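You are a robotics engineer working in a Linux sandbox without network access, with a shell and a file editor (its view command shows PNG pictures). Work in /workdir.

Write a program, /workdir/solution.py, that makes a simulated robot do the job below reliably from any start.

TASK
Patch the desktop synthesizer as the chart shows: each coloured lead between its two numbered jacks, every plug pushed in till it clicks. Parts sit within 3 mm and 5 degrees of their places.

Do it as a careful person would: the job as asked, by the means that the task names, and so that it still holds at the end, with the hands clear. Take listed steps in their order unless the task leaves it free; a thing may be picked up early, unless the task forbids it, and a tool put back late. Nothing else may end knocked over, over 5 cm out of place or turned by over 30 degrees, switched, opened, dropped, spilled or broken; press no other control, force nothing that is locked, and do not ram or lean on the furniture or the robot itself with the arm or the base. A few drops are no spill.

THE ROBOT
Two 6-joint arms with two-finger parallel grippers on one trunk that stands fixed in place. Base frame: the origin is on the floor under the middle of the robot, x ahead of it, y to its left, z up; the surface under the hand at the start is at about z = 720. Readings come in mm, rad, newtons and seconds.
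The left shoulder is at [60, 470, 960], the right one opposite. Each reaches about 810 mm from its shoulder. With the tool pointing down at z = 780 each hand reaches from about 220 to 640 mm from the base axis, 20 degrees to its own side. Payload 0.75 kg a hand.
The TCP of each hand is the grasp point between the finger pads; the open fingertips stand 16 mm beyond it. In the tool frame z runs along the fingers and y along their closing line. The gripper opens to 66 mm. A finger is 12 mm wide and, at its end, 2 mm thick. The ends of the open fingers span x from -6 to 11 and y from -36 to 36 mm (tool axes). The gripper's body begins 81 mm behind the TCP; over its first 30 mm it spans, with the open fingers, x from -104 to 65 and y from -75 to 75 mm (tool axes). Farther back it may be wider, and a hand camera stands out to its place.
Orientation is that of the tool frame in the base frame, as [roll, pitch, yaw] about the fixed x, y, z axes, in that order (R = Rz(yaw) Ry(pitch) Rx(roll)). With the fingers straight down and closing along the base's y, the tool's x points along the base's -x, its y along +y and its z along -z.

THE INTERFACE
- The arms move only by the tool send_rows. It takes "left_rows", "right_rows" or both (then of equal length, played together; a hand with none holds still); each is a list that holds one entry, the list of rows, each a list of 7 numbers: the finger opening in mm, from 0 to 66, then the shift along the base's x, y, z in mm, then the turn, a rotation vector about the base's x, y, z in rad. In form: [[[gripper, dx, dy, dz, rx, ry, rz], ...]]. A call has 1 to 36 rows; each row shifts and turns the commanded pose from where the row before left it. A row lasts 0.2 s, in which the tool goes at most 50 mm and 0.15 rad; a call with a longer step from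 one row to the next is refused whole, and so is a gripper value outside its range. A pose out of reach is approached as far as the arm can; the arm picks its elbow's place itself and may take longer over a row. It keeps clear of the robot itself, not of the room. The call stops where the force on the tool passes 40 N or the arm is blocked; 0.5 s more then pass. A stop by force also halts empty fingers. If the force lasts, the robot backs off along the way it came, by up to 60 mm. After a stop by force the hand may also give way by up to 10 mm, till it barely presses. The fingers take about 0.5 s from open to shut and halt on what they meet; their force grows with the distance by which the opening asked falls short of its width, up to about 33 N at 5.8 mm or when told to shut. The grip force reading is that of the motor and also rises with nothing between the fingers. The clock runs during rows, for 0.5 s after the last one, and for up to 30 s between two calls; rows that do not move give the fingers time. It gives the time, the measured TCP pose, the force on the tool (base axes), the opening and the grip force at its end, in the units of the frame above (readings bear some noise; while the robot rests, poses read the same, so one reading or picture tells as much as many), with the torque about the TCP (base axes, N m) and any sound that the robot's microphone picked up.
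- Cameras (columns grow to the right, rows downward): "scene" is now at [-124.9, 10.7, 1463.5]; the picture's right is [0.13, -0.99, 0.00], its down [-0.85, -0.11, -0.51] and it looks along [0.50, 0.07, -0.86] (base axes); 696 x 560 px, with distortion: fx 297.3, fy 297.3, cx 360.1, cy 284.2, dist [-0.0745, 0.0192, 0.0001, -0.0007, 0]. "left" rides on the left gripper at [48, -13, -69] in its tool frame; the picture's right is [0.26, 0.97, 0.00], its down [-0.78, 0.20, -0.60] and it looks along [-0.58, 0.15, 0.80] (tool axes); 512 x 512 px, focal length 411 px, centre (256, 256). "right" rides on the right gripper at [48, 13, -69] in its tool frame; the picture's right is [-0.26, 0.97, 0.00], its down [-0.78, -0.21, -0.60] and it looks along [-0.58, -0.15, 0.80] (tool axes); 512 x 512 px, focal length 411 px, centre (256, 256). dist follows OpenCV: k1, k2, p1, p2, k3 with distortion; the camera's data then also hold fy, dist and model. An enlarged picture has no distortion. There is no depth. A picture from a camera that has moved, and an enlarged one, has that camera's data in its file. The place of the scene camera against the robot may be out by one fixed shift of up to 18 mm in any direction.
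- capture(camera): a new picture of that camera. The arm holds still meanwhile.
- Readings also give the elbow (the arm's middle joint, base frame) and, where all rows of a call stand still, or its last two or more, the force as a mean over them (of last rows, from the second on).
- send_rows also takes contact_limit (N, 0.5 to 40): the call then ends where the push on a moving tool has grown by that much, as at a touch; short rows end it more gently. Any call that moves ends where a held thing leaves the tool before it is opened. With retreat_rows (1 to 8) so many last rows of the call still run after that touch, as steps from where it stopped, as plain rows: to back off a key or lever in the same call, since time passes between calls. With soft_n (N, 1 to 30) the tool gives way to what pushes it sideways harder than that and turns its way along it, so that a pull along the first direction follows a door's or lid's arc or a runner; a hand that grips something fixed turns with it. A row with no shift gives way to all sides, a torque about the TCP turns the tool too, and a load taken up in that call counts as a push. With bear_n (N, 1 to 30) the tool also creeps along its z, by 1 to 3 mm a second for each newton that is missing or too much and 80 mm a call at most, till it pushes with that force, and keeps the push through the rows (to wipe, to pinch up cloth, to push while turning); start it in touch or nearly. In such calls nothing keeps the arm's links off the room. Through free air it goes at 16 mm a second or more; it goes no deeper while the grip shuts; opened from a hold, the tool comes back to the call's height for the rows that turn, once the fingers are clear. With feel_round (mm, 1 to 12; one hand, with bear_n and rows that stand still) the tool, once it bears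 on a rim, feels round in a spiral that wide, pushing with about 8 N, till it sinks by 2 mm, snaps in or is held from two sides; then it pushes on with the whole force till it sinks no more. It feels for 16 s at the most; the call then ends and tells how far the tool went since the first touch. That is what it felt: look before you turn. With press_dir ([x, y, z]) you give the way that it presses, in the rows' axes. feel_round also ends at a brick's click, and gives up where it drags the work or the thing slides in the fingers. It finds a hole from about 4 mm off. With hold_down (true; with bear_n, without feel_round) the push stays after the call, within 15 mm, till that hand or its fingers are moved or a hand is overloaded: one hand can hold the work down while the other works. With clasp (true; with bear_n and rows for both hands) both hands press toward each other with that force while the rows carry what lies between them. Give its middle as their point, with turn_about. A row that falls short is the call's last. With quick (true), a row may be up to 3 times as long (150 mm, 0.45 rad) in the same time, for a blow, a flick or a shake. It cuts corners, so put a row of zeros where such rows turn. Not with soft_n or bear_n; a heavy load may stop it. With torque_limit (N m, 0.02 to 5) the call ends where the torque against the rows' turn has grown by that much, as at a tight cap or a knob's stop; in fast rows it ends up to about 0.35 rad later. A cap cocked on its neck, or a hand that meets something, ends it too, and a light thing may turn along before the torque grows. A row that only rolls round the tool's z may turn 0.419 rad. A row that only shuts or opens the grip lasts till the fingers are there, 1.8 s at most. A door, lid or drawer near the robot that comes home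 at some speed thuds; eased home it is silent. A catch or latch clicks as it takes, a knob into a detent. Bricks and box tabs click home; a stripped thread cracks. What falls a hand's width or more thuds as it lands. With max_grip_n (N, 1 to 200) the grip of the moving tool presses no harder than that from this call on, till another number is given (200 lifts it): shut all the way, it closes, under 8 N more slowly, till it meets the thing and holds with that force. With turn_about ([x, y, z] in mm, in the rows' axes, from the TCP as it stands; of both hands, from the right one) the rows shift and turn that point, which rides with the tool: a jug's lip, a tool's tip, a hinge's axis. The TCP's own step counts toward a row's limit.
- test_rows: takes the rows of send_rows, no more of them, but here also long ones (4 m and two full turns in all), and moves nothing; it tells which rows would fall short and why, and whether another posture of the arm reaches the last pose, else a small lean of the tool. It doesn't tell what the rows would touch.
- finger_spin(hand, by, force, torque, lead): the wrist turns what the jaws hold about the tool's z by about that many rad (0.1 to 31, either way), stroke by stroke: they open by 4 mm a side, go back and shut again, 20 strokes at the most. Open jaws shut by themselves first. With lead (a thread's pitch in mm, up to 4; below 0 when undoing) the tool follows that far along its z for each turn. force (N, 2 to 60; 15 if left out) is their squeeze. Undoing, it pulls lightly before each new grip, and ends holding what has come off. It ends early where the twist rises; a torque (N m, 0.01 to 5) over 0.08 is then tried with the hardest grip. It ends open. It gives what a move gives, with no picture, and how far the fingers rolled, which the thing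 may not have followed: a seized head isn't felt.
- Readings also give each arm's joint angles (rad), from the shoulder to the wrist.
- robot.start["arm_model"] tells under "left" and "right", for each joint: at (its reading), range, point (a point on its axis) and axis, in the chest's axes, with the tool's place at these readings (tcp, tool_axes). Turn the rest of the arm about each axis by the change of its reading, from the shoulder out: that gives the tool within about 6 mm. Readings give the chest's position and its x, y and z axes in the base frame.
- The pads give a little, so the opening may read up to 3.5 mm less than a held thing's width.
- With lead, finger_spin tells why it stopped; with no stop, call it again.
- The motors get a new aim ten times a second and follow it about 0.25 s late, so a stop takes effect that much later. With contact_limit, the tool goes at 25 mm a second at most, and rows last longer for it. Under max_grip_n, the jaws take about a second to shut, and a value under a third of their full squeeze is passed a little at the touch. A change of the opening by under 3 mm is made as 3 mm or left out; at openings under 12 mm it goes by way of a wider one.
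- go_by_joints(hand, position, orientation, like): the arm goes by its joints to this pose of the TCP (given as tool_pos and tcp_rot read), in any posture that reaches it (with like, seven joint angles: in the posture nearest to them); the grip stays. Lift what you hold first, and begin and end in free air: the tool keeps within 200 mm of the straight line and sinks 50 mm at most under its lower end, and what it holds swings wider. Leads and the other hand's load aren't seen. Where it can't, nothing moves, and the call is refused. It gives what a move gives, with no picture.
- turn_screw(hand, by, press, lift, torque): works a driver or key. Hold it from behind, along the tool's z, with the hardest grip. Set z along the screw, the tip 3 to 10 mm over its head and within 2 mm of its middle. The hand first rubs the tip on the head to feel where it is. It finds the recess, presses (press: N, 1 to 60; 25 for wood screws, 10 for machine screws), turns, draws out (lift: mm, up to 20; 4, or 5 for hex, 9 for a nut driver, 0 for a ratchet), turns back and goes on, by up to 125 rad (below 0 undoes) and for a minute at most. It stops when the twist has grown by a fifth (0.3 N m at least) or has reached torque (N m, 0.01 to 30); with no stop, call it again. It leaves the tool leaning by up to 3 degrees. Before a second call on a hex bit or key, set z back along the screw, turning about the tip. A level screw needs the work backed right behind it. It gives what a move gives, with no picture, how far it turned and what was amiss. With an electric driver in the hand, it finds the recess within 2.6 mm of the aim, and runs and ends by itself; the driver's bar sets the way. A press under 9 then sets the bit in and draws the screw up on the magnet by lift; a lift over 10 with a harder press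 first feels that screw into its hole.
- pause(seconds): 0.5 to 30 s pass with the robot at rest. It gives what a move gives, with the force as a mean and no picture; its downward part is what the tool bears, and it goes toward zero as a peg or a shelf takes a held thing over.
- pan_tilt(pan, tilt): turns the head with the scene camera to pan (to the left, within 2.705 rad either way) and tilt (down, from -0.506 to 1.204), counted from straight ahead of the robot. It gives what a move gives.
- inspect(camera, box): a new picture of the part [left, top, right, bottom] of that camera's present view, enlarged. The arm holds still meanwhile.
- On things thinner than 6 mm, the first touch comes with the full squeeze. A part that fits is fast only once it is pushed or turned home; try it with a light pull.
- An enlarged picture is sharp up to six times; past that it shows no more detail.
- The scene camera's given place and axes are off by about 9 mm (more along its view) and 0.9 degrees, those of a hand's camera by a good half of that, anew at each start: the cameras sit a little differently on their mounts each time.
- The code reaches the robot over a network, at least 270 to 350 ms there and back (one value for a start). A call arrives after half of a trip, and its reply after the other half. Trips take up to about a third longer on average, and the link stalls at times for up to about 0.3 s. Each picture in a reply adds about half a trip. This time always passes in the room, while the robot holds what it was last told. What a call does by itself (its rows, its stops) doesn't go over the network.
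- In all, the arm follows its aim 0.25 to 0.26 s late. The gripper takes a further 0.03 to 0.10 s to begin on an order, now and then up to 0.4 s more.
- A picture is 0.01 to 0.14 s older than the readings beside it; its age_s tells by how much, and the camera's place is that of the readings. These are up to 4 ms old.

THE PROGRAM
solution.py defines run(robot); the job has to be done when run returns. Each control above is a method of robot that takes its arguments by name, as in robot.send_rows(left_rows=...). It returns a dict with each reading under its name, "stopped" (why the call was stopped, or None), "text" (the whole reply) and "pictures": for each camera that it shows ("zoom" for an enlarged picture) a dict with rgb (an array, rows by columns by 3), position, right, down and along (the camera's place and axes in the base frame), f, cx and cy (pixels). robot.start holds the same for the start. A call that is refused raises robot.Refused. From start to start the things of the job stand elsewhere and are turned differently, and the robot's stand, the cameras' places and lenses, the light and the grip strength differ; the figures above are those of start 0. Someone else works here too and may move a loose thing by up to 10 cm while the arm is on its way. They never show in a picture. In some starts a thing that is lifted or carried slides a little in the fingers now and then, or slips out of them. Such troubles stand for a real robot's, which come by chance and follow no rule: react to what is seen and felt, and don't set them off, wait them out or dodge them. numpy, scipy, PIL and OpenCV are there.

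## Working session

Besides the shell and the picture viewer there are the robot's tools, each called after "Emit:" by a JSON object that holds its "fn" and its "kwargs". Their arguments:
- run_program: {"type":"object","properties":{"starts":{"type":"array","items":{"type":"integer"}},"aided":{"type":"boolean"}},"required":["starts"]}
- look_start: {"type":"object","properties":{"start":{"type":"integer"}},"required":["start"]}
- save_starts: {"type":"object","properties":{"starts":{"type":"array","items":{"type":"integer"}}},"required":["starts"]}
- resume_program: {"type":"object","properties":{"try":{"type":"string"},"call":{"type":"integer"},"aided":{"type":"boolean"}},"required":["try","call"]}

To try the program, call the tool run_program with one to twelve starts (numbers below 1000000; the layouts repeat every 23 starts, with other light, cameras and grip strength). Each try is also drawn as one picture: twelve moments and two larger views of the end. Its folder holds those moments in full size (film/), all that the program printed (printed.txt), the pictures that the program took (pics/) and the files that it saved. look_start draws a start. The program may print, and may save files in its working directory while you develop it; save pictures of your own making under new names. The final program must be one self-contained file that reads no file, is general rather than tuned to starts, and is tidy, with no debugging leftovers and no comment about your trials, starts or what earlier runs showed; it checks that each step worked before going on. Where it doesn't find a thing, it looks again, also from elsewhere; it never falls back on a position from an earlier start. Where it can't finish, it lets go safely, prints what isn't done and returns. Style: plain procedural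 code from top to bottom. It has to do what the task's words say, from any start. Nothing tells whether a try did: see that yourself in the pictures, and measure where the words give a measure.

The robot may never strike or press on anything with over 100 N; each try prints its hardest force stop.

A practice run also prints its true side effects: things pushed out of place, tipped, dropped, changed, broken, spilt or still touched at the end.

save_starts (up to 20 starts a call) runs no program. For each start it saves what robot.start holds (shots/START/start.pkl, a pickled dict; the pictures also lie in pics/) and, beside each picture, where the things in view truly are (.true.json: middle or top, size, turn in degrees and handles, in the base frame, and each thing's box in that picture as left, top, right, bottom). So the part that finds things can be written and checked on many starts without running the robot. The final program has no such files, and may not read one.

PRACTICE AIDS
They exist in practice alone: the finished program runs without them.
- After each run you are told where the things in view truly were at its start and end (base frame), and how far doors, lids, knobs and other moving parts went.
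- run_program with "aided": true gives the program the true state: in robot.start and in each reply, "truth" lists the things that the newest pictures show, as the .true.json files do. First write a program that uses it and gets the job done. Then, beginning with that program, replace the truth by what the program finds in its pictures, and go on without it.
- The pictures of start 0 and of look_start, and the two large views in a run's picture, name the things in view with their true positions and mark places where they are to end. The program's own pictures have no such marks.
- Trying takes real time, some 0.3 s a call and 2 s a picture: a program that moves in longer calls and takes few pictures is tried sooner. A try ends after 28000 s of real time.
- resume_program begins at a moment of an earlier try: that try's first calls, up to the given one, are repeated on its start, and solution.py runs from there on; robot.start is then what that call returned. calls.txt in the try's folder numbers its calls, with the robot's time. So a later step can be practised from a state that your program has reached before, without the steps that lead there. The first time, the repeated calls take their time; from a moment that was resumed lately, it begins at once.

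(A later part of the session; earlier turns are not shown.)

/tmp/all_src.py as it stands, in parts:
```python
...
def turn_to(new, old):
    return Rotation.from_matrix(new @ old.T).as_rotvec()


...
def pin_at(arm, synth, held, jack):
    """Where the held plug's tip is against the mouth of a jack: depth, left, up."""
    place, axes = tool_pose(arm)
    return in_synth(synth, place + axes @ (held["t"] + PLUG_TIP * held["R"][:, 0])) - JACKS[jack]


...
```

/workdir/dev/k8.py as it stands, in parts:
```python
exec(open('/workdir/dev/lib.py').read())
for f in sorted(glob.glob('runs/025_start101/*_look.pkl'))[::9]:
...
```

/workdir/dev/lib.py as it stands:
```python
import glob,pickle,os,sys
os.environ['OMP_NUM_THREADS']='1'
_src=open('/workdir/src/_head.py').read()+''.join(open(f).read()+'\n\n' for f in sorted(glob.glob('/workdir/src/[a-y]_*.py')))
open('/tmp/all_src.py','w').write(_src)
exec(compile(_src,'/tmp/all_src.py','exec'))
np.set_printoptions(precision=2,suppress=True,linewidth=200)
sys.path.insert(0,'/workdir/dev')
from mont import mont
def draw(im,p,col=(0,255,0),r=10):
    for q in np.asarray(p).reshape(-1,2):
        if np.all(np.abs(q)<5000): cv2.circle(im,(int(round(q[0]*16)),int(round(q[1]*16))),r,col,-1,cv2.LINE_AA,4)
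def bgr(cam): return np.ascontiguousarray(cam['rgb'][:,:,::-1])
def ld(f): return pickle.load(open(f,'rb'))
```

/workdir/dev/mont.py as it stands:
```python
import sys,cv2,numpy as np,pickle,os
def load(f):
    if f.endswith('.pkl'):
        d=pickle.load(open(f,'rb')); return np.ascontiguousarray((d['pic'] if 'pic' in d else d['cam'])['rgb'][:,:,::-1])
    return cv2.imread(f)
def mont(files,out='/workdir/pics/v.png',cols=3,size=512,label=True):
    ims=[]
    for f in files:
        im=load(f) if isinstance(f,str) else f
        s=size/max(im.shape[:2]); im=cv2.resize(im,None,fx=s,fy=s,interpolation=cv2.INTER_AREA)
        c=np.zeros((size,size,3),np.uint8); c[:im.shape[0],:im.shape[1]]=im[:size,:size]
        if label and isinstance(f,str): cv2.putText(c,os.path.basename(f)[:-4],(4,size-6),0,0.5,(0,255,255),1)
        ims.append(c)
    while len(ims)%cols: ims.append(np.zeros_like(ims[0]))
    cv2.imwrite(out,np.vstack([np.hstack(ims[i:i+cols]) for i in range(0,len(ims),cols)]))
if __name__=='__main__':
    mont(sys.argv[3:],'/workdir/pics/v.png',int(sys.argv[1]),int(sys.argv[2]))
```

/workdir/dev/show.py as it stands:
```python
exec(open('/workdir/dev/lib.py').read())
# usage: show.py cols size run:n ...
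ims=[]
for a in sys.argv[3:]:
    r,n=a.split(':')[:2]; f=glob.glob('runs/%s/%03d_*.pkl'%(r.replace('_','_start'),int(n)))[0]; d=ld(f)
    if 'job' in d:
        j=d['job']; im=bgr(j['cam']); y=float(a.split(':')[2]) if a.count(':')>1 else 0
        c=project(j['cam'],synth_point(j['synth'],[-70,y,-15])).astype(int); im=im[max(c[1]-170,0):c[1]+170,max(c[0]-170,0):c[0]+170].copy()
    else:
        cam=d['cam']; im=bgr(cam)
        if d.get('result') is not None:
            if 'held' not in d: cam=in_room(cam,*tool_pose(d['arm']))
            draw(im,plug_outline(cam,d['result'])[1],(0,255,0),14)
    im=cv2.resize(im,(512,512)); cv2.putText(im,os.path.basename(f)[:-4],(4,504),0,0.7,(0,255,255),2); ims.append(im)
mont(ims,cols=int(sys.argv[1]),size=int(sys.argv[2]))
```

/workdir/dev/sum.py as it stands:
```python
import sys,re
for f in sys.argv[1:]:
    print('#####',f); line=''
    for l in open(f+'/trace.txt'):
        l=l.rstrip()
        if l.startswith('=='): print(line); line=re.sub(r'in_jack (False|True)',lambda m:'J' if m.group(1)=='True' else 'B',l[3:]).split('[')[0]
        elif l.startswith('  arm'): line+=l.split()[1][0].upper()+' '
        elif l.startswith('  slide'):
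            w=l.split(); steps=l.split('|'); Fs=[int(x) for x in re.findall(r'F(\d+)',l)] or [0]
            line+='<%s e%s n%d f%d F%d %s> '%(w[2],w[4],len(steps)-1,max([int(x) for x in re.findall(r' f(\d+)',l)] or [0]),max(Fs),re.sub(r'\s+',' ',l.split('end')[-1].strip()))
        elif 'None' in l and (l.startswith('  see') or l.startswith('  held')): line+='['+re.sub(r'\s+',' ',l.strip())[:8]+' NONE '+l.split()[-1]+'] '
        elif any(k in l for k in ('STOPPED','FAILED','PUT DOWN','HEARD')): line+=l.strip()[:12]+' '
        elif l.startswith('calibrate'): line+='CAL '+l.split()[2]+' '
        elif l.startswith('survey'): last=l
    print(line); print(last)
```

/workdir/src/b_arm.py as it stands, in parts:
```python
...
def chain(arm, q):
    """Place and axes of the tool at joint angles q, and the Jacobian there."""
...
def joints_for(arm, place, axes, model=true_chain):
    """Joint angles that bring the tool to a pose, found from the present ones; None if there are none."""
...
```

```bash
cd /workdir; python3 dev/sum.py runs/028_*; grep -h "slide 1 stuck\|slide 1 missed" runs/028_*/trace.txt | cut -c1-600
```

```text
##### runs/028_start1
CAL True CAL True 
green 7 B L <stuck e1.12 n22 f19 F33 [21.3 -0.1 -0.1]> 
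green 7 J L <home e1.03 n11 f16 F27 [18.8 -0.3 -1.3]> 
green 12 B R <home e1.13 n14 f13 F21 [14. 0.7 -0. ]> 
red 3 B L <home e1.55 n12 f7 F14 [13.2 -0.2 -0.5]> 
red 6 B L <home e1.21 n12 f8 F17 [14.2 0.5 -0.2]> 
survey True [526.6  39.6 786.3] 0.50 t542 call 236 #49
##### runs/028_start101
CAL True CAL True 
red 3 B L <home e1.15 n16 f20 F23 [19. 1.6 1.8]> 
red 6 B R <home e1.06 n15 f15 F18 [12.4 -0.5 0.9]> 
green 7 B R STOPPED stop <stuck e1.04 n17 f26 F24 [ 9.3 0.7 -2.6]> 
green 7 J L STOPPED stop <stuck e0.77 n5 f8 F21 [ 9.3 -0.4 -0.8]> 
green 12 B R <home e1.54 n14 f11 F15 [14.1 0.2 0.7]> 
green 7 J R STOPPED stop <stuck e0.77 n12 f16 F38 [14.7 -0.3 -2.8]> 
survey True [521.7 -63.1 782.1] -0.16 t613 call 260 #55
##### runs/028_start102
CAL True CAL True 
red 3 B L <home e1.30 n13 f14 F19 [13.3 -0.2 -0.3]> 
red 6 B R <home e1.43 n12 f10 F17 [13.3 0. 0.3]> 
green 7 B R <home e1.55 n15 f18 F22 [12.9 -0.1 0. ]> 
green 12 B R <home e2.07 n18 f21 F30 [15.2 0.9 0.6]> 
survey True [ 423.9 -128.3  774. ] 0.21 t482 call 211 #43
##### runs/028_start13
MOVE FAILED  MOVE FAILED  MOVE FAILED  CAL False MOVE FAILED  MOVE FAILED  MOVE FAILED  CAL False CAL True 
red 3 B R STOPPED stop <stuck e1.12 n14 f18 F23 [9.9 0.1 1.5]> 
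red 3 J R <home e0.90 n9 f16 F28 [14.9 0.1 0.3]> 
red 6 B R <home e1.25 n15 f17 F20 [13.7 0.2 -0. ]> 
green 7 B R <home e1.36 n15 f17 F21 [14.5 -0.2 0.7]> 
green 12 B R <home e1.79 n16 f18 F30 [13.5 0.2 0.7]> 
survey True [ 519.8 -181.   779.5] -0.11 t534 call 243 #48
##### runs/028_start14
CAL True CAL True 
green 7 B L <home e1.34 n15 f15 F20 [14.2 -0.1 0.3]> 
green 12 B R <home e1.32 n13 f11 F19 [13.5 0.5 0.1]> 
red 3 B L <home e1.76 n17 f20 F25 [14.1 0.1 0.6]> 
red 6 B L <home e1.45 n15 f16 F18 [14.1 0.2 0.6]> 
survey True [476.3  33.  784.8] 0.21 t494 call 213 #43
##### runs/028_start20
CAL True CAL True 
red 3 B L <home e1.43 n17 f16 F20 [13.6 -0.2 -0.2]> 
red 6 B L <home e1.03 n14 f12 F29 [14.7 0.5 -0.3]> 
green 7 B R STOPPED stop <stuck e1.18 n16 f19 F26 [10.6 -0.3 1.6]> 
green 7 J L <home e0.72 n10 f16 F29 [13.3 0.1 1.2]> 
green 12 B R <home e1.40 n12 f13 F28 [13.2 0.4 1.3]> 
survey True [524.  -29.  793.7] 0.01 t544 call 240 #49
  slide 1 stuck elbow 1.12 [-0.7 -0.6  1.2] | 0.5 -1.3 1.0 f0 F18 | 3.2 -0.3 -0.1 f1 F18 | 4.1 -0.4 -0.5 f0 F6 | 4.2 -0.5 -0.5 f2 F7 | 5.4 -0.7 -0.9 f5 F14 | 8.3 -0.3 -0.2 f6 F8 | 8.7 -0.4 -0.6 f5 F10 | 9.2 -0.7 -0.6 f7 F7 | 9.4 -0.9 -0.8 f9 F10 | 9.6 -1.0 -1.0 f11 F13 | 9.7 -0.9 -1.0 f13 F13 | 11.7 -1.1 -0.8 f16 F13 | 12.5 -1.0 -0.8 f14 F12 | 12.7 -1.0 -1.1 f15 F17 | 14.4 -1.2 -0.9 f17 F14 | 16.5 -1.2 -1.6 f15 F13 | 16.8 -1.0 -2.2 f13 F17 | 16.9 -1.3 -2.2 f15 F20 | 17.6 -1.0 -1.8 f18 F22 | 18.3 -1.2 -1.3 f19 F33 | 21.5 -1.0 0.1 f19 F19 | 21.3 -0.1 -0.1 f17 F14 end [21.3 -0.1 -0.1]
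  slide 1 stuck elbow 1.04 [-1.4  0.8 -0.2] | 0.5 -0.1 -0.1 f0 F5 | 1.9 0.3 0.2 f0 F19 | 2.3 0.6 0.2 f1 F15 | 4.0 0.3 -0.0 f3 F5 | 4.3 0.2 -0.3 f4 F7 | 4.6 0.2 -0.3 f7 F6 | 7.3 -0.2 0.3 f9 F8 | 7.4 -0.2 0.3 f9 F11 | 9.0 -0.0 -0.2 f11 F14 | 9.0 0.1 -0.1 f9 F9 | 9.2 0.1 -0.3 f12 F12 | 9.3 -0.1 -0.4 f15 F24 | 9.8 -0.0 -0.5 f18 F14 | 10.3 -0.0 -0.6 f19 F16 | 9.9 0.2 0.3 f21 F2 | 10.1 0.1 0.1 f24 F17 | 9.3 0.7 -2.6 f26 F6 end [ 9.3  0.7 -2.6]
  slide 1 stuck elbow 0.77 [ 9.3 -0.4  0.5] | 9.5 -0.6 -0.8 f0 F9 | 9.5 -0.8 -1.1 f2 F9 | 9.5 -1.0 -1.1 f5 F20 | 9.3 -0.4 -0.9 f8 F21 | 9.3 -0.4 -0.8 f8 F20 end [ 9.3 -0.4 -0.8]
  slide 1 stuck elbow 0.77 [ 9.6 -0.3 -0.9] | 9.6 -0.4 -1.1 f0 F15 | 10.2 -0.3 -1.8 f2 F14 | 10.2 -0.3 -2.0 f4 F12 | 10.4 -0.2 -2.3 f7 F7 | 10.5 -0.2 -2.4 f9 F18 | 10.7 -0.2 -2.8 f12 F11 | 11.5 0.0 -2.9 f14 F16 | 13.8 -0.2 -3.2 f15 F13 | 14.7 -0.2 -3.5 f13 F26 | 14.8 -0.2 -3.6 f13 F38 | 14.8 -0.3 -2.8 f16 F13 | 14.7 -0.3 -2.8 f16 F12 end [14.7 -0.3 -2.8]
  slide 1 stuck elbow 1.12 [-0.7  1.7  1.5] | -0.1 1.6 1.0 f0 F20 | 1.9 0.5 0.8 f2 F3 | 3.2 0.7 1.0 f2 F23 | 3.5 0.7 0.8 f3 F12 | 6.0 0.3 1.6 f6 F12 | 7.2 0.3 1.7 f5 F7 | 7.6 0.3 1.7 f7 F6 | 8.4 0.4 1.8 f9 F7 | 8.8 0.4 1.7 f9 F20 | 8.9 0.4 1.8 f11 F11 | 8.9 0.5 1.8 f14 F18 | 9.4 0.8 2.1 f17 F14 | 10.1 0.1 1.5 f18 F5 | 9.9 0.1 1.5 f18 F7 end [9.9 0.1 1.5]
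  slide 1 stuck elbow 1.18 [-1.8  1.3  1.1] | 0.9 0.8 1.8 f0 F18 | 1.8 0.8 -0.1 f0 F20 | 3.5 0.3 0.5 f1 F9 | 4.8 0.5 0.6 f2 F3 | 5.2 0.3 0.2 f3 F4 | 7.2 -0.5 0.7 f6 F9 | 7.4 -0.5 0.7 f6 F15 | 8.3 -0.4 1.1 f8 F14 | 8.7 -0.6 1.1 f9 F13 | 8.8 -0.9 1.3 f11 F12 | 9.7 -1.0 1.3 f13 F11 | 10.0 -1.2 1.3 f14 F25 | 10.6 -1.5 1.4 f16 F22 | 11.0 -1.5 1.4 f17 F26 | 10.7 -0.3 1.6 f19 F1 | 10.6 -0.3 1.6 f19 F2 end [10.6 -0.3  1.6]
```

```bash
cd /workdir && grep -A22 "== green 7" runs/028_start1/trace.txt | cut -c1-420 | head -30; grep -B3 -A8 "MOVE FAILED" runs/028_start13/trace.txt | head -30; grep STOPPED runs/028_*/trace.txt
```

```text
== green 7 in_jack False [-71.1 -88.1 -24. ] y0 p0
  arm left (1, 0)
  see 13 [-70.1 -87.9 -24.8] y0 p-1 n6 d1.5 s1.00 f0.65 #12
  see 5 [-70.  -88.  -24.8] y0 p0 n2 d0.1 s1.00 f0.78 #13
  held w10.8 [ 1.  0. 15.] -> (array([ 0.7,  0.2, 16.2]), 19) s0.86 f0.73 f0.82 #14
  held w10.8 [ 0.7  0.2 16.2] -> (array([ 0.9,  0.2, 15.8]), 19) s0.89 f0.76 f0.73 #15
  look n7 d0.9 #16
  slide 1 stuck elbow 1.12 [-0.7 -0.6  1.2] | 0.5 -1.3 1.0 f0 F18 | 3.2 -0.3 -0.1 f1 F18 | 4.1 -0.4 -0.5 f0 F6 | 4.2 -0.5 -0.5 f2 F7 | 5.4 -0.7 -0.9 f5 F14 | 8.3 -0.3 -0.2 f6 F8 | 8.7 -0.4 -0.6 f5 F10 | 9.2 -0.7 -0.6 f7 F7 | 9.4 -0.9 -0.8 f9 F10 | 9.6 -1.0 -1.0 f11 F13 | 9.7 -0.9 -1.0 f13 F13 | 11.7 -1.1 -0.8 f16 F13 | 12.5 -1.0 -0.8 f14 F12 | 12.7 -1.0 -1.1 f15 F17 | 14.4 -1.2 -0.9 f17 F14 | 16.5 -1.2 -1.6 f15 F13 |
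  see 8 [-15.9  42.4   0.5] y-1 p-3 n1 d0.0 s1.00 f0.78 #18
survey True [526.6  39.6 786.3] 0.50 t183 call 89 #19
 lead green empty [12] ['[ -64.6 -142.1  -24. ] y-60 p0 0.95'] {7: '[-12.7  42.2   0. ] y-1 p-1'}
== green 7 in_jack True [-12.7  42.2   0. ] y-1 p-1
  arm left (1, 0)
  see 13 [-17.1  42.4   2. ] y0 p-4 n7 d0.5 s0.98 f0.57 #20
  see 5 [-16.7  42.3   2.4] y-1 p2 n3 d0.4 s1.00 f0.71 #21
  held w10.2 [ 1.7  0.  13.8] -> (array([ 1.4, -0. , 15.3]), 15) s0.84 f0.60 f0.53 #22
  slide 1 home elbow 1.03 [11.1 -0.4  2.9] | 11.3 -0.3 1.7 f0 F4 | 11.4 -0.4 1.3 f2 F10 | 11.5 -0.5 0.8 f5 F8 | 11.7 -0.7 0.1 f7 F10 | 11.8 -0.8 -0.1 f9 F19 | 12.0 -0.9 -0.2 f12 F26 | 15.2 -1.1 -0.7 f15 F14 | 15.8 -1.3 -1.3 f13 F20 | 16.2 -1.4 -1.5 f14 F27 | 18.9 -1.5 -1.3 f16 F18 snap | 18.8 -0.3 -1.3 f16 F5 end [18.8 -0.3 -1.3]
  see 8 [-13.2  42.3  -0.2] y-1 p1 n0 d0.0 s0.92 f0.61 #24
survey True [526.6  39.6 786.3] 0.50 t245 call 117 #25
 lead green empty [12] ['[ -64.1 -141.1  -24. ] y-60 p0 0.96'] {}
== green 12 in_jack False [ -64.1 -141.1  -24. ] y-60 p0
  arm right (1, 0)
  see 13 [ -63.6 -142.9  -24.6] y-62 p1 n2 d1.3 s1.00 f0.78 #26
  see 5 [ -63.3 -142.9  -24.5] y-62 p0 n0 d0.0 s1.00 f0.86 #27
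  held w10.8 [ 0.9  0.  12.7] -> (array([ 1.4, -0. , 12.2]), 21) s0.89 f0.90 f0.73 #28
  held w10.8 [ 1.4 -0.  12.2] -> (array([ 1.4, -0. , 12.2]), 21) s0.90 f0.79 f0.32 #29
  look n7 d0.8 #30
  slide 1 home elbow 1.13 [-1.   1.3  0.6] | 1.0 0.4 0.7 f0 F13 | 2.3 0.6 0.3 f0 F19 | 3.0 0.8 -0.3 f1 F21 | 4.3 0.7 -0.1 f3 F9 | 6.6 0.5 0.6 f4 F3 | 7.8 0.5 0.0 f4 F9 | 8.0 0.5 0.1 f5 F15 | 8.5 0.4 0.6 f8 F9 | 9.3 0.6 0.2 f9 F8 | 9.8 0.4 0.0 f10 F8 | 10.1 0.5 0.0 f11 F14 | 12.2 0.6 0.2 f13 F21 | 14.2 0.7 -0.1 f11 F13 snap | 14.0 0.7 -0.0 f11 F5 end [14.   0.7 -0. ]
  see 8 [-12.2 -97.5  -0.1] y0 p1 n1 d0.0 s1.00 f0.75 #32
survey True [526.6  39.6 786.3] 0.50 t342 call 158 #33
job ({'place': array([ 519.8, -181. ,  779.5]), 'yaw': np.float64(-0.001956075547847441), 'levelling': array([ 0.,  0.,  0., -0., -0.,  0.])}, {0: 'yellow', 1: 'yellow', 2: 'red', 4: 'blue', 5: 'red', 6: 'green', 8: 'blue', 9: 'orange', 10: 'purple', 11: 'green', 12: 'orange', 13: 'white', 14: 'purple', 15: 'white'})
  mount [ 50.4 -13.5 -71.9] 0.86
  MOVE FAILED [505.2  29.1 899.5]
  view 8 d10.5 #1
  MOVE FAILED [500.1 -20.9 869.5]
  view 7 d2.8 #2
  MOVE FAILED [479.9 -90.9 829.5]
calibrate left False [0.18, 0.14] [ -2.  -13.9   1.8]
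  mount [ 50.4 -13.6 -71.8] 0.87
  MOVE FAILED [505.2  29.1 899.5]
  view 8 d11.1 #3
  MOVE FAILED [500.1 -20.9 869.5]
  view 8 d1.8 #4
  MOVE FAILED [479.9 -90.9 829.5]
calibrate left False [0.17, 0.13] [ -7.1 -15.9   5.1]
  mount [ 47.6  16.5 -66.8] 0.78
  view 8 d12.1 #5
  view 6 d3.0 #6
  view 7 d0.7 #7
  view 5 d1.4 #8
  view 7 d0.7 #9
calibrate right True [0.61, 0.21, 0.64, 0.62, 0.15] [ -8.8 -16.4  -6.5]
runs/028_start101/trace.txt:  STOPPED stopped in row 6 (right hand): the force on the tool passed its limit at 40 N (the readings are from
runs/028_start101/trace.txt:  STOPPED stopped in row 2 (left hand): the force on the tool passed its limit at 40 N (the readings are from 
runs/028_start101/trace.txt:  STOPPED stopped in row 2 (right hand): the force on the tool passed its limit at 40 N (the readings are from
runs/028_start13/trace.txt:  STOPPED stopped in row 2 (right hand): the arm was blocked; the commanded pose is now the measured one
runs/028_start20/trace.txt:  STOPPED stopped in row 2 (right hand): the arm was blocked; the commanded pose is now the measured one
```

```bash
cd /workdir && cat > dev/k9.py <<'EOF'
exec(open('/workdir/dev/lib.py').read())
f5=lambda v,f='%5.1f':' '.join(f%x for x in v)
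for a in sys.argv[1:]:
    r,n=a.split(':'); d=ld(sorted(glob.glob('runs/%s/*_push.pkl'%r.replace('_','_start')))[int(n)]); arm=d['arm']; q0=d['log'][0]['q']; a0=None
    print(a,arm['hand'],d['jack']+1,q0)
    for l in d['log']:
        arm['q']=l['q']; qa=joints_for(arm,*l['aim'],model=chain); a0=qa if a0 is None else a0
        print(f5(pin_at(arm,d['synth'],d['held'],d['jack'])),'| q',f5((l['q']-q0)*1000,'%4.0f'),'| lead',f5((qa-l['q'])*1000,'%4.0f'),'| F',f5(l['F'],'%4.0f'),'f%.0f'%(l.get('force') or 0))
EOF
python3 dev/k9.py 028_101:2 028_101:3 028_20:2
```

```text
028_101:2 right 7 [ 0.83  0.93  1.04 -0.18  0.84  1.04]
 -1.4   0.8  -0.2 | q    0    0    0    0    0    0 | lead   -4   12  -42    9   26  -14 | F  -13  -12    2 f0
  0.5  -0.1  -0.1 | q   -4    0   -0    3   -3   -8 | lead   -3   15  -49    7   31  -11 | F   -3   -3    4 f0
  1.9   0.3   0.2 | q   -6    4  -10    5    2  -14 | lead   -6   15  -49    3   29   -9 | F  -13  -14    3 f0
  2.3   0.6   0.2 | q   -6    7  -15    7    4  -17 | lead  -14   16  -51   -2   27   -6 | F  -12  -10    2 f1
  4.0   0.3  -0.0 | q   -7    8  -15    2   -1   -9 | lead  -29   12  -51   -5   28  -11 | F   -2    4    3 f4
  4.3   0.2  -0.3 | q  -12    8  -16   16   -1  -35 | lead  -35   -1  -41   -5   19   -2 | F   -7   -1   -0 f5
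  4.6   0.2  -0.3 | q  -12    7  -13   14   -6  -23 | lead  -52   -2  -46  -10   20   -7 | F   -2    6   -1 f7
  7.3  -0.2   0.3 | q  -16    8  -14   14  -13  -28 | lead  -65   -4  -46  -16   22   -0 | F   -7    4   -4 f10
  7.4  -0.2   0.3 | q  -16    8  -15   14  -13  -28 | lead  -65   -4  -45   -5   16   -5 | F  -11   -1   -3 f9
  9.0  -0.0  -0.2 | q  -18    9  -13   15  -24  -22 | lead  -81   -7  -48  -11   23  -10 | F    1   15    0 f12
  9.0   0.1  -0.1 | q  -19    8  -10   17  -27  -25 | lead  -73   -4  -50    4   21  -18 | F   -8    4   -1 f10
  9.2   0.1  -0.3 | q  -22    8  -11   30  -28  -33 | lead  -90   -6  -51  -13   18  -11 | F  -12    2   -2 f13
  9.3  -0.1  -0.4 | q  -23    9  -13   32  -24  -42 | lead -105   -9  -50  -19   11   -2 | F  -23   -8   -3 f15
  9.8  -0.0  -0.5 | q  -24    8  -11   31  -30  -37 | lead -122  -10  -54  -26   13   -4 | F   -8   11   -3 f18
 10.3  -0.0  -0.6 | q  -24    8   -9   29  -34  -28 | lead -133  -11  -56  -25   13  -14 | F   -6   15   -4 f20
  9.9   0.2   0.3 | q  -23    7  -11   31  -30  -32 | lead -146  -11  -55  -25    4  -16 | F    1    2    1 f21
 10.1   0.1   0.1 | q  -23    2    4   24  -49  -31 | lead -164   -7  -73  -28   21  -16 | F   10   15    0 f24
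  9.3   0.7  -2.6 | q  -23   50 -103   53   69  -36 | lead    0    0    0    0    0    0 | F    4    4    2 f27
028_101:3 left 7 [ 0.91  1.08  0.77 -0.36  0.89  1.01]
  9.3  -0.4   0.5 | q    0    0    0    0    0    0 | lead    3   26  -60   -3   36    1 | F   -2    0    4 f0
  9.5  -0.6  -0.8 | q   -5    2   -4   22   -2    4 | lead    0   28  -64   -1   30    2 | F   -5    5    7 f0
  9.5  -0.8  -1.1 | q   -7    2   -3   30   -7   10 | lead  -18   28  -67   -5   29    5 | F   -6    1    8 f2
  9.5  -1.0  -1.1 | q   -8    3   -6   36   -5   15 | lead  -40   25  -65  -11   22    4 | F  -16   10   10 f5
  9.3  -0.4  -0.9 | q   -8    4  -12   39    4   18 | lead    0    0    0    0    0    0 | F  -13   17    0 f8
  9.3  -0.4  -0.8 | q   -8    5  -13   39    5   21 | lead   -0   -0    1    1   -1   -2 | F  -13   16    1 f8
028_20:2 right 7 [0.84 0.9  1.18 0.09 0.44 0.89]
 -1.8   1.3   1.1 | q    0    0    0    0    0    0 | lead   -2   19  -53  -12   32   13 | F  -12  -13    3 f0
  0.9   0.8   1.8 | q   -4    5  -17   -1   17    2 | lead   -2   19  -48   -5   25    8 | F  -14  -12    4 f0
  1.8   0.8  -0.1 | q   -5   12  -26   -0   22    6 | lead   -6   19  -53    1   28   -3 | F  -14  -14    4 f0
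  3.5   0.3   0.5 | q   -9   16  -36    9   34   -6 | lead  -16   16  -47   -8   17    4 | F   -8   -4    3 f2
  4.8   0.5   0.6 | q  -13   15  -31   28   19  -13 | lead  -22    3  -43  -12   13   -4 | F    1    4   -0 f2
  5.2   0.3   0.2 | q  -16   15  -28   46   14  -36 | lead  -31    3  -47  -18   13    3 | F   -0    4    1 f4
  7.2  -0.5   0.7 | q  -19   15  -26   44    6  -40 | lead  -47    1  -51  -22   15    8 | F  -10   -2   -2 f6
  7.4  -0.5   0.7 | q  -19   15  -26   48    6  -47 | lead  -50    1  -51  -11   12    3 | F  -14   -7   -3 f6
  8.3  -0.4   1.1 | q  -23   16  -29   69    8  -68 | lead  -65   -2  -49  -31    6   22 | F  -14   -4   -1 f9
  8.7  -0.6   1.1 | q  -22   16  -30   58    7  -51 | lead  -70   -2  -48  -16    3    4 | F  -13   -2    0 f9
  8.8  -0.9   1.3 | q  -24   15  -26   68    3  -56 | lead  -83   -2  -53  -23    4    5 | F  -12   -2   -1 f11
  9.7  -1.0   1.3 | q  -26   16  -27   73    2  -63 | lead -100   -5  -53  -31    0    9 | F  -11    3   -2 f14
 10.0  -1.2   1.3 | q  -26   16  -26   73   -0  -66 | lead -104   -5  -55  -22   -0    1 | F  -24   -8   -2 f14
 10.6  -1.5   1.4 | q  -27   16  -27   74    0  -68 | lead -119   -6  -55  -20   -5   -1 | F  -22   -5   -2 f16
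 11.0  -1.5   1.4 | q  -30   16  -26   91   -2  -84 | lead -127   -7  -57  -30   -6    6 | F  -25   -7   -0 f17
 10.7  -0.3   1.6 | q  -29   18  -30   91   -1  -87 | lead    0    0    0    0    0    0 | F    1    0    1 f19
 10.6  -0.3   1.6 | q  -28   18  -31   86    1  -82 | lead   -1   -0    1    4   -2   -4 | F    2    2   -1 f19
```

```bash
cd /workdir && ls runs/028_start20 | grep -v pkl; cat > dev/k10.py <<'EOF'
exec(open('/workdir/dev/lib.py').read())
for f in sorted(glob.glob('runs/%s_*/*_push.pkl'%sys.argv[1])):
    d=ld(f); arm=d['arm']; out=[]
    for l in d['log'][-5:]:
        arm['q']=l['q']; qa=joints_for(arm,*l['aim'],model=chain); p,R,_=chain(arm,l['q'])
        out.append('%3.0fmm %3.0f/%3.0f'%(np.linalg.norm(l['aim'][0]-p),1000*np.linalg.norm(turn_to(l['aim'][1],R)),1000*abs(qa-l['q']).max()))
    print(f[5:-9],arm['hand'][0],d['jack']+1,' | '.join(out))
EOF
python3 dev/k10.py 028; python3 dev/k9.py 028_13:0 028_1:0 | cut -c1-130
```

```text
calls.txt
film
film.png
pics
printed.txt
solution.py
trace.txt
028_start1/017 l 7  67mm 104/ 96 |  78mm 117/112 |  81mm 124/117 |  82mm 127/120 |  11mm  20/ 28
028_start1/023 l 7  62mm  95/ 92 |  57mm  89/ 84 |  61mm  97/ 90 |  67mm 105/ 99 |   9mm  14/ 29
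028_start1/031 r 12  47mm  65/ 66 |  53mm  82/ 75 |  60mm  91/ 85 |  52mm  80/ 73 |  10mm  13/ 37
028_start1/039 l 3  22mm  47/ 28 |  24mm  43/ 31 |  19mm  35/ 27 |  16mm  30/ 25 |  10mm  17/ 21
028_start1/047 l 6  21mm  39/ 25 |  27mm  51/ 35 |  33mm  59/ 45 |  29mm  47/ 40 |  10mm  16/ 17
028_start101/017 l 3  69mm 112/ 94 |  75mm 119/104 |  80mm 128/113 |  83mm 135/116 |  14mm  16/ 32
028_start101/025 r 6  50mm  72/ 66 |  59mm  87/ 79 |  72mm 107/ 97 |  84mm 122/114 |  17mm  14/ 42
028_start101/033 r 7  86mm 125/122 |  93mm 129/133 | 101mm 140/146 | 113mm 158/164 |   0mm   0/  0
028_start101/039 l 7   7mm  14/ 64 |  16mm  33/ 67 |  30mm  53/ 65 |   0mm   0/  0 |   0mm   2/  2
028_start101/047 r 12  28mm  46/ 47 |  35mm  61/ 58 |  36mm  60/ 61 |  37mm  56/ 61 |   5mm  14/ 12
028_start101/053 r 7  74mm  99/105 |  66mm  87/ 95 |  68mm  93/ 96 |   0mm   0/  0 |   0mm   0/  1
028_start102/017 l 3  35mm  49/ 55 |  46mm  65/ 73 |  54mm  77/ 86 |  60mm  87/ 96 |   7mm   4/ 33
028_start102/025 r 6  33mm  49/ 49 |  33mm  46/ 50 |  39mm  54/ 61 |  43mm  60/ 66 |  11mm  13/ 26
028_start102/033 r 7  48mm  72/ 78 |  51mm  80/ 85 |  60mm  92/100 |  65mm 107/108 |  10mm  12/ 29
028_start102/041 r 12  36mm  63/ 69 |  39mm  74/ 77 |  38mm  72/ 74 |  41mm  76/ 80 |   5mm   9/ 24
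028_start13/016 r 3  59mm  82/ 87 |  71mm 105/104 |  84mm 122/123 |   0mm   0/  0 |   0mm   3/  5
028_start13/022 r 3  46mm  64/ 67 |  57mm  79/ 84 |  69mm  98/101 |  79mm 112/115 |   2mm   6/  4
028_start13/030 r 6  50mm  78/ 76 |  56mm  87/ 86 |  62mm  95/ 95 |  56mm  88/ 88 |   2mm   9/  9
028_start13/038 r 7  45mm  82/ 73 |  51mm  88/ 82 |  56mm  92/ 90 |  50mm  85/ 81 |   4mm  18/ 16
028_start13/046 r 12  28mm  55/ 48 |  32mm  68/ 54 |  36mm  72/ 58 |  34mm  70/ 55 |   8mm  21/ 41
028_start14/017 l 7  48mm  74/ 76 |  50mm  76/ 79 |  58mm  99/ 91 |  52mm  82/ 82 |   6mm  12/ 21
028_start14/025 r 12  38mm  59/ 61 |  45mm  69/ 70 |  39mm  61/ 62 |  46mm  71/ 71 |   6mm  10/ 27
028_start14/033 l 3  45mm  91/ 78 |  48mm  93/ 83 |  45mm  85/ 79 |  45mm  87/ 80 |   3mm  18/ 17
028_start14/041 l 6  46mm  78/ 73 |  49mm  85/ 79 |  55mm 103/ 87 |  49mm  84/ 79 |   6mm  16/ 15
028_start20/017 l 3  49mm  81/ 72 |  52mm  81/ 77 |  52mm  83/ 79 |  56mm  95/ 86 |   9mm  11/ 29
028_start20/025 l 6  35mm  53/ 51 |  46mm  72/ 67 |  56mm  89/ 80 |  47mm  71/ 69 |   8mm   9/ 37
028_start20/033 r 7  77mm 114/104 |  87mm 129/119 |  93mm 140/127 |   0mm   0/  0 |   0mm   2/  4
028_start20/039 l 7  68mm 103/ 89 |  75mm 115/101 |  67mm 109/ 89 |  78mm 126/105 |  13mm  16/ 44
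028_start20/047 r 12  25mm  39/ 38 |  26mm  45/ 40 |  35mm  61/ 54 |  40mm  66/ 60 |   4mm   7/ 16
028_13:0 right 3 [ 0.86  0.91  1.12 -0.22  0.67  0.96]
 -0.7   1.7   1.5 | q    0    0    0    0    0    0 | lead   -7   -1  -15   26   -0  -27 | F  -14  -16    3 f0
 -0.1   1.6   1.0 | q   -4    4   -9   17    9  -17 | lead   -8    1  -19   20    0  -20 | F  -14  -15    4 f0
  1.9   0.5   0.8 | q   -8    4   -6   21    1  -14 | lead  -20    1  -24   12    7  -22 | F   -1    3    1 f2
  3.2   0.7   1.0 | q  -10    6  -12   21    2  -22 | lead  -24    3  -29   16   10  -22 | F  -17  -16    2 f3
  3.5   0.7   0.8 | q  -14    7  -13   39    3  -40 | lead  -33  -11  -19   13   -4  -15 | F  -11   -5    0 f4
  6.0   0.3   1.6 | q  -18    8  -15   44   -3  -46 | lead  -47  -13  -18    4   -4   -5 | F  -11   -6   -2 f6
  7.2   0.3   1.7 | q  -23    7  -13   60  -12  -45 | lead  -47  -13  -20   14   -5  -24 | F   -2    6   -2 f6
  7.6   0.3   1.7 | q  -24    8  -14   62  -12  -49 | lead  -55  -15  -19    7   -6  -20 | F   -6    2   -2 f7
  8.4   0.4   1.8 | q  -25    7   -9   65  -22  -53 | lead  -66  -14  -25    2    0  -19 | F   -4    6   -1 f9
  8.8   0.4   1.7 | q  -26    7  -10   66  -23  -61 | lead  -73  -15  -25    8   -3  -18 | F  -18   -8   -0 f10
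  8.9   0.4   1.8 | q  -26    8  -11   67  -22  -55 | lead  -87  -17  -25   10   -8  -26 | F  -11    0   -1 f12
  8.9   0.5   1.8 | q  -27    8  -11   73  -22  -67 | lead -104  -18  -27    1  -13  -15 | F  -18   -2   -2 f14
  9.4   0.8   2.1 | q  -28    9  -14   74  -23  -61 | lead -123  -21  -26   -8  -16  -16 | F  -14    5   -1 f17
 10.1   0.1   1.5 | q  -30    8  -10   78  -28  -72 | lead    0    0    0    0    0    0 | F   -3   -4   -1 f19
  9.9   0.1   1.5 | q  -30    9  -13   79  -23  -72 | lead   -0   -1    3   -1   -5    0 | F   -4   -6    0 f19
028_1:0 left 7 [ 0.82  0.88  1.12 -0.32  0.94  1.  ]
 -0.7  -0.6   1.2 | q    0    0    0    0    0    0 | lead   -2   13  -38    7   20   -8 | F  -13   13    3 f0
  0.5  -1.3   1.0 | q   -3    6  -14   12    8  -12 | lead   -3   16  -43    7   25  -10 | F  -13   14    2 f0
  3.2  -0.3  -0.1 | q   -9   14  -28   18   15  -29 | lead   -9   11  -39    4   22   -1 | F  -14   13    2 f1
  4.1  -0.4  -0.5 | q  -14   17  -33   34   15  -25 | lead   -7   -4  -23    3   -1  -10 | F   -6    2    2 f1
  4.2  -0.5  -0.5 | q  -15   16  -32   35   13  -31 | lead  -19   -5  -26   -1   -4  -10 | F   -7    2    2 f2
  5.4  -0.7  -0.9 | q  -17   17  -32   37    7  -32 | lead  -34   -7  -27  -11   -3  -10 | F  -13    5    1 f5
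  8.3  -0.3  -0.2 | q  -21   17  -32   36   -1  -42 | lead  -41   -8  -28   -9   -1   -4 | F   -8    0   -1 f7
  8.7  -0.4  -0.6 | q  -24   17  -31   42   -6  -42 | lead  -38   -7  -29   -3   -3   -9 | F  -10    2    1 f6
  9.2  -0.7  -0.6 | q  -25   16  -30   44  -11  -38 | lead  -49   -8  -31   -7   -2  -14 | F   -3   -7    2 f8
  9.4  -0.9  -0.8 | q  -27   16  -29   51  -14  -44 | lead  -58   -9  -32  -14   -4  -12 | F   -3  -10    2 f9
  9.6  -1.0  -1.0 | q  -27   16  -29   52  -15  -48 | lead  -71  -11  -34  -18   -7  -10 | F  -14    0    0 f11
  9.7  -0.9  -1.0 | q  -28   16  -28   53  -17  -47 | lead  -85  -12  -36  -23  -10  -11 | F  -14   -1    0 f14
 11.7  -1.1  -0.8 | q  -31   17  -31   54  -23  -51 | lead  -98  -15  -36  -31   -8   -7 | F  -12   -7   -1 f16
 12.5  -1.0  -0.8 | q  -32   15  -25   53  -32  -48 | lead  -91  -11  -40  -13   -5  -18 | F   -9   -8    0 f14
 12.7  -1.0  -1.1 | q  -35   15  -25   63  -34  -64 | lead  -95  -12  -41  -17   -8   -7 | F  -18    1    1 f15
 14.4  -1.2  -0.9 | q  -38   16  -26   66  -41  -60 | lead -107  -14  -41  -23   -6   -8 | F  -14   -5   -1 f17
 16.5  -1.2  -1.6 | q  -43   16  -22   72  -56  -61 | lead  -96  -12  -44  -13    4  -14 | F   -7  -11    1 f15
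 16.8  -1.0  -2.2 | q  -49   16  -24   92  -56  -75 | lead  -85  -12  -40  -12   -3  -13 | F  -17    2    1 f13
 16.9  -1.3  -2.2 | q  -51   16  -24  101  -57  -85 | lead  -96  -13  -42  -26   -6   -3 | F  -20    2    2 f15
 17.6  -1.0  -1.8 | q  -51   15  -23   97  -60  -79 | lead -112  -14  -45  -30   -7   -6 | F  -22    2   -0 f18
 18.3  -1.2  -1.3 | q  -52   16  -27   98  -58  -84 | lead -117  -15  -42  -30  -13   -4 | F  -31   11    0 f19
 21.5  -1.0   0.1 | q  -56   16  -28   98  -67  -88 | lead -120  -15  -41  -29   -9   -1 | F  -19   -2    0 f20
 21.3  -0.1  -0.1 | q  -59   15  -28  108  -64  -95 | lead    1   -3  -28    9   16    5 | F  -10   10   -4 f18
```

```bash
cd /workdir && grep -n -B3 -A3 "153" runs/025_start102/trace.txt | grep -v slide | cut -c1-200 | head -20; grep -n "white" runs/025_start10?/trace.txt | cut -c1-150 | head -20; grep -A5 "== white" runs/025_start101/trace.txt | cut -c1-150 | head -24
```

```text
269-  arm right (1, 1)
270-  see 13 [-18.2  98.9   0.6] y-1 p-4 n3 d0.3 s1.00 f0.48 #151
271-  see 5 [-18.8  98.7   0.1] y-2 p-4 n1 d0.0 s1.00 f0.55 #152
272:  held w10.7 [-0.4 -0.  12.7] -> (array([-0.8, -0. , 13.6]), 11) s0.92 f0.61 f0.44 #153
274-  see 8 [-17.   95.7   0. ] y3 p0 n0 d0.0 s0.96 f0.16 #154
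275-survey True [ 424.7 -128.4  774. ] 0.32 t2911 call 936 #155
--
291-  held w10.7 [-0.3 -0.1 14.1] -> (array([-0. , -0. , 13.9]), 9) s0.87 f0.68 f0.56 #163
292-  look n3 d1.0 #164
294:  see 8 [ -13.1 -153.3    0. ] y4 p0 n0 d0.0 s0.99 f0.45 #165
295-survey True [ 425.8 -128.2  774. ] 0.28 t3183 call 1014 #166
296- lead blue empty [] [] {5: '[-18.1  96.9   0. ] y3 p-1'}
297- lead white empty [16] ['[ -64.3 -266.5  -24. ] y-45 p0 0.90'] {}
runs/025_start101/trace.txt:1:job ({'place': array([519.6, -64.3, 782.3]), 'yaw': np.float64(0.007591641953239027), 'levelling': array([ 0.,  0.,  0.,
runs/025_start101/trace.txt:19: lead white empty [14, 16] ['[ -65.2 -274.   -24. ] y-2 p0 0.81', '[ -66.5 -209.   -24. ] y2 p0 0.81'] {}
runs/025_start101/trace.txt:389: lead white empty [14, 16] ['[ -63.5 -209.5  -24. ] y5 p0 0.84', '[ -65.1 -275.   -24. ] y-1 p0 0.79'] {}
runs/025_start101/trace.txt:390:== white 14 in_jack False [ -63.5 -209.5  -24. ] y5 p0
runs/025_start101/trace.txt:397: lead white empty [14, 16] ['[ -68.5 -210.7  -24. ] y-5 p0 0.87', '[ -64.1 -275.   -24. ] y0 p0 0.80'] {}
runs/025_start101/trace.txt:398:== white 14 in_jack False [ -68.5 -210.7  -24. ] y-5 p0
runs/025_start101/trace.txt:409: lead white empty [16] ['[ -64.7 -268.1  -24. ] y-40 p0 0.87'] {}
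runs/025_start101/trace.txt:410:== white 16 in_jack False [ -64.7 -268.1  -24. ] y-40 p0
runs/025_start102/trace.txt:1:job ({'place': array([ 423.9, -128.3,  774. ]), 'yaw': np.float64(0.0036602834950125508), 'levelling': array([ 0.,  0., 
runs/025_start102/trace.txt:23: lead white empty [14, 16] ['[ -70. -210.  -24.] y0 p0 0.85', '[ -67.4 -274.   -24. ] y0 p0 0.71'] {}
runs/025_start102/trace.txt:277: lead white empty [14, 16] ['[ -70.8 -209.8  -24. ] y0 p0 0.86', '[ -69.7 -273.8  -24. ] y0 p0 0.74'] {}
runs/025_start102/trace.txt:278:== white 14 in_jack False [ -70.8 -209.8  -24. ] y0 p0
runs/025_start102/trace.txt:297: lead white empty [16] ['[ -64.3 -266.5  -24. ] y-45 p0 0.90'] {}
runs/025_start102/trace.txt:298:== white 16 in_jack False [ -64.3 -266.5  -24. ] y-45 p0
== white 14 in_jack False [ -63.5 -209.5  -24. ] y5 p0
  arm right (1, 0)
  see 13 [ -72.4 -209.1  -22.9] y1 p-3 n4 d2.3 s0.93 f0.77 #208
  see 5 [ -68.2 -210.1  -22.9] y-2 p-3 n1 d0.0 s0.88 f0.38 #209
  held w10.4 [ 0.9 -0.  12.3] -> None s0.97 f0.29 f0.20 #210
survey True [521.9 -63.7 782.3] 0.07 t3558 call 1126 #211
--
== white 14 in_jack False [ -68.5 -210.7  -24. ] y-5 p0
  arm right (1, 0)
  see 13 [ -72.2 -209.   -22.2] y-3 p-5 n3 d0.1 s0.94 f0.64 #212
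  see 5 [ -72.2 -209.   -22.2] y-3 p-2 n1 d0.0 s0.92 f0.48 #213
  held w10.3 [ 1.5 -0.  12.8] -> (array([ 1.9, -0. , 15.1]), 20) s0.87 f0.76 f0.27 #214
  held w10.3 [ 1.9 -0.  15.1] -> (array([ 1.9, -0.1, 15.2]), 20) s0.78 f0.82 f0.26 #215
--
== white 16 in_jack False [ -64.7 -268.1  -24. ] y-40 p0
  arm right (1, 0)
  see 13 [ -67.8 -267.3  -22.3] y-40 p-1 n0 d0.0 s0.92 f0.77 #219
  see 5 [ -68.2 -267.6  -22.9] y-40 p-1 n0 d0.0 s0.86 f0.86 #220
  held w10.6 [ 1.  -0.  12.2] -> (array([ 1.6, -0. , 12. ]), 21) s0.55 f0.83 f0.24 #221
  held w10.6 [ 1.6 -0.  12. ] -> (array([ 1.6, -0. , 12.1]), 21) s0.78 f0.88 f0.47 #222
```

```bash
cd /workdir && grep -B4 -A3 "== red 3" runs/025_start102/trace.txt | grep -v slide | cut -c1-200 | sed -n 9,30p; python3 dev/show.py 3 440 025_101:207:-230 025_101:208 025_101:209 025_101:210 025_101:221 025_102:57:150
```

```text
  see 8 [-8.6 69.   0. ] y-3 p0 n1 d0.0 s0.86 f0.17 #49
survey True [ 424.7 -128.4  774. ] 0.32 t931 call 315 #50
 lead red empty [3] ['[-65.6 150.2 -24. ] y27 p0 1.00'] {}
== red 3 in_jack False [-65.6 150.2 -24. ] y27 p0
  arm right (1, 0)
  see 13 [-65.6 150.7 -24.8] y26 p0 n6 d0.8 s1.00 f0.62 #51
  see 5 [-66.3 150.1 -23.9] y26 p-1 n4 d0.4 s1.00 f0.74 #52
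--
  see 8 [-17.  151.4   0. ] y-1 p0 n1 d0.0 s0.91 f0.21 #56
survey True [ 424.7 -128.4  774. ] 0.32 t1069 call 359 #57
 lead red empty [3] ['[-12.7 152.9 -24. ] y177 p0 0.66'] {}
== red 3 in_jack False [-12.7 152.9 -24. ] y177 p0
  arm left (-1, 1)
  see 13 [-10.3 148.9 -24. ] y-170 p0 n5 d0.3 s0.71 f0.18 #58
  see 5 [ -8.9 152.4 -24. ] y-175 p0 n0 d0.0 s0.86 f0.29 #59
  held w6.6 [ 0.1 -0.  14.9] -> None  #60
survey True [ 424.7 -128.4  774. ] 0.32 t1111 call 375 #61
 lead red empty [] [] {3: '[-20.2 155.   -0. ] y0 p0'}
== red 3 in_jack True [-20.2 155.   -0. ] y0 p0
  arm left (1, 0)
  see 13 [-20.4 155.4   0.5] y-3 p-2 n6 d0.3 s1.00 f0.69 #62
  see 5 [-19.9 155.6   0.1] y-3 p1 n2 d0.2 s1.00 f0.78 #63
```

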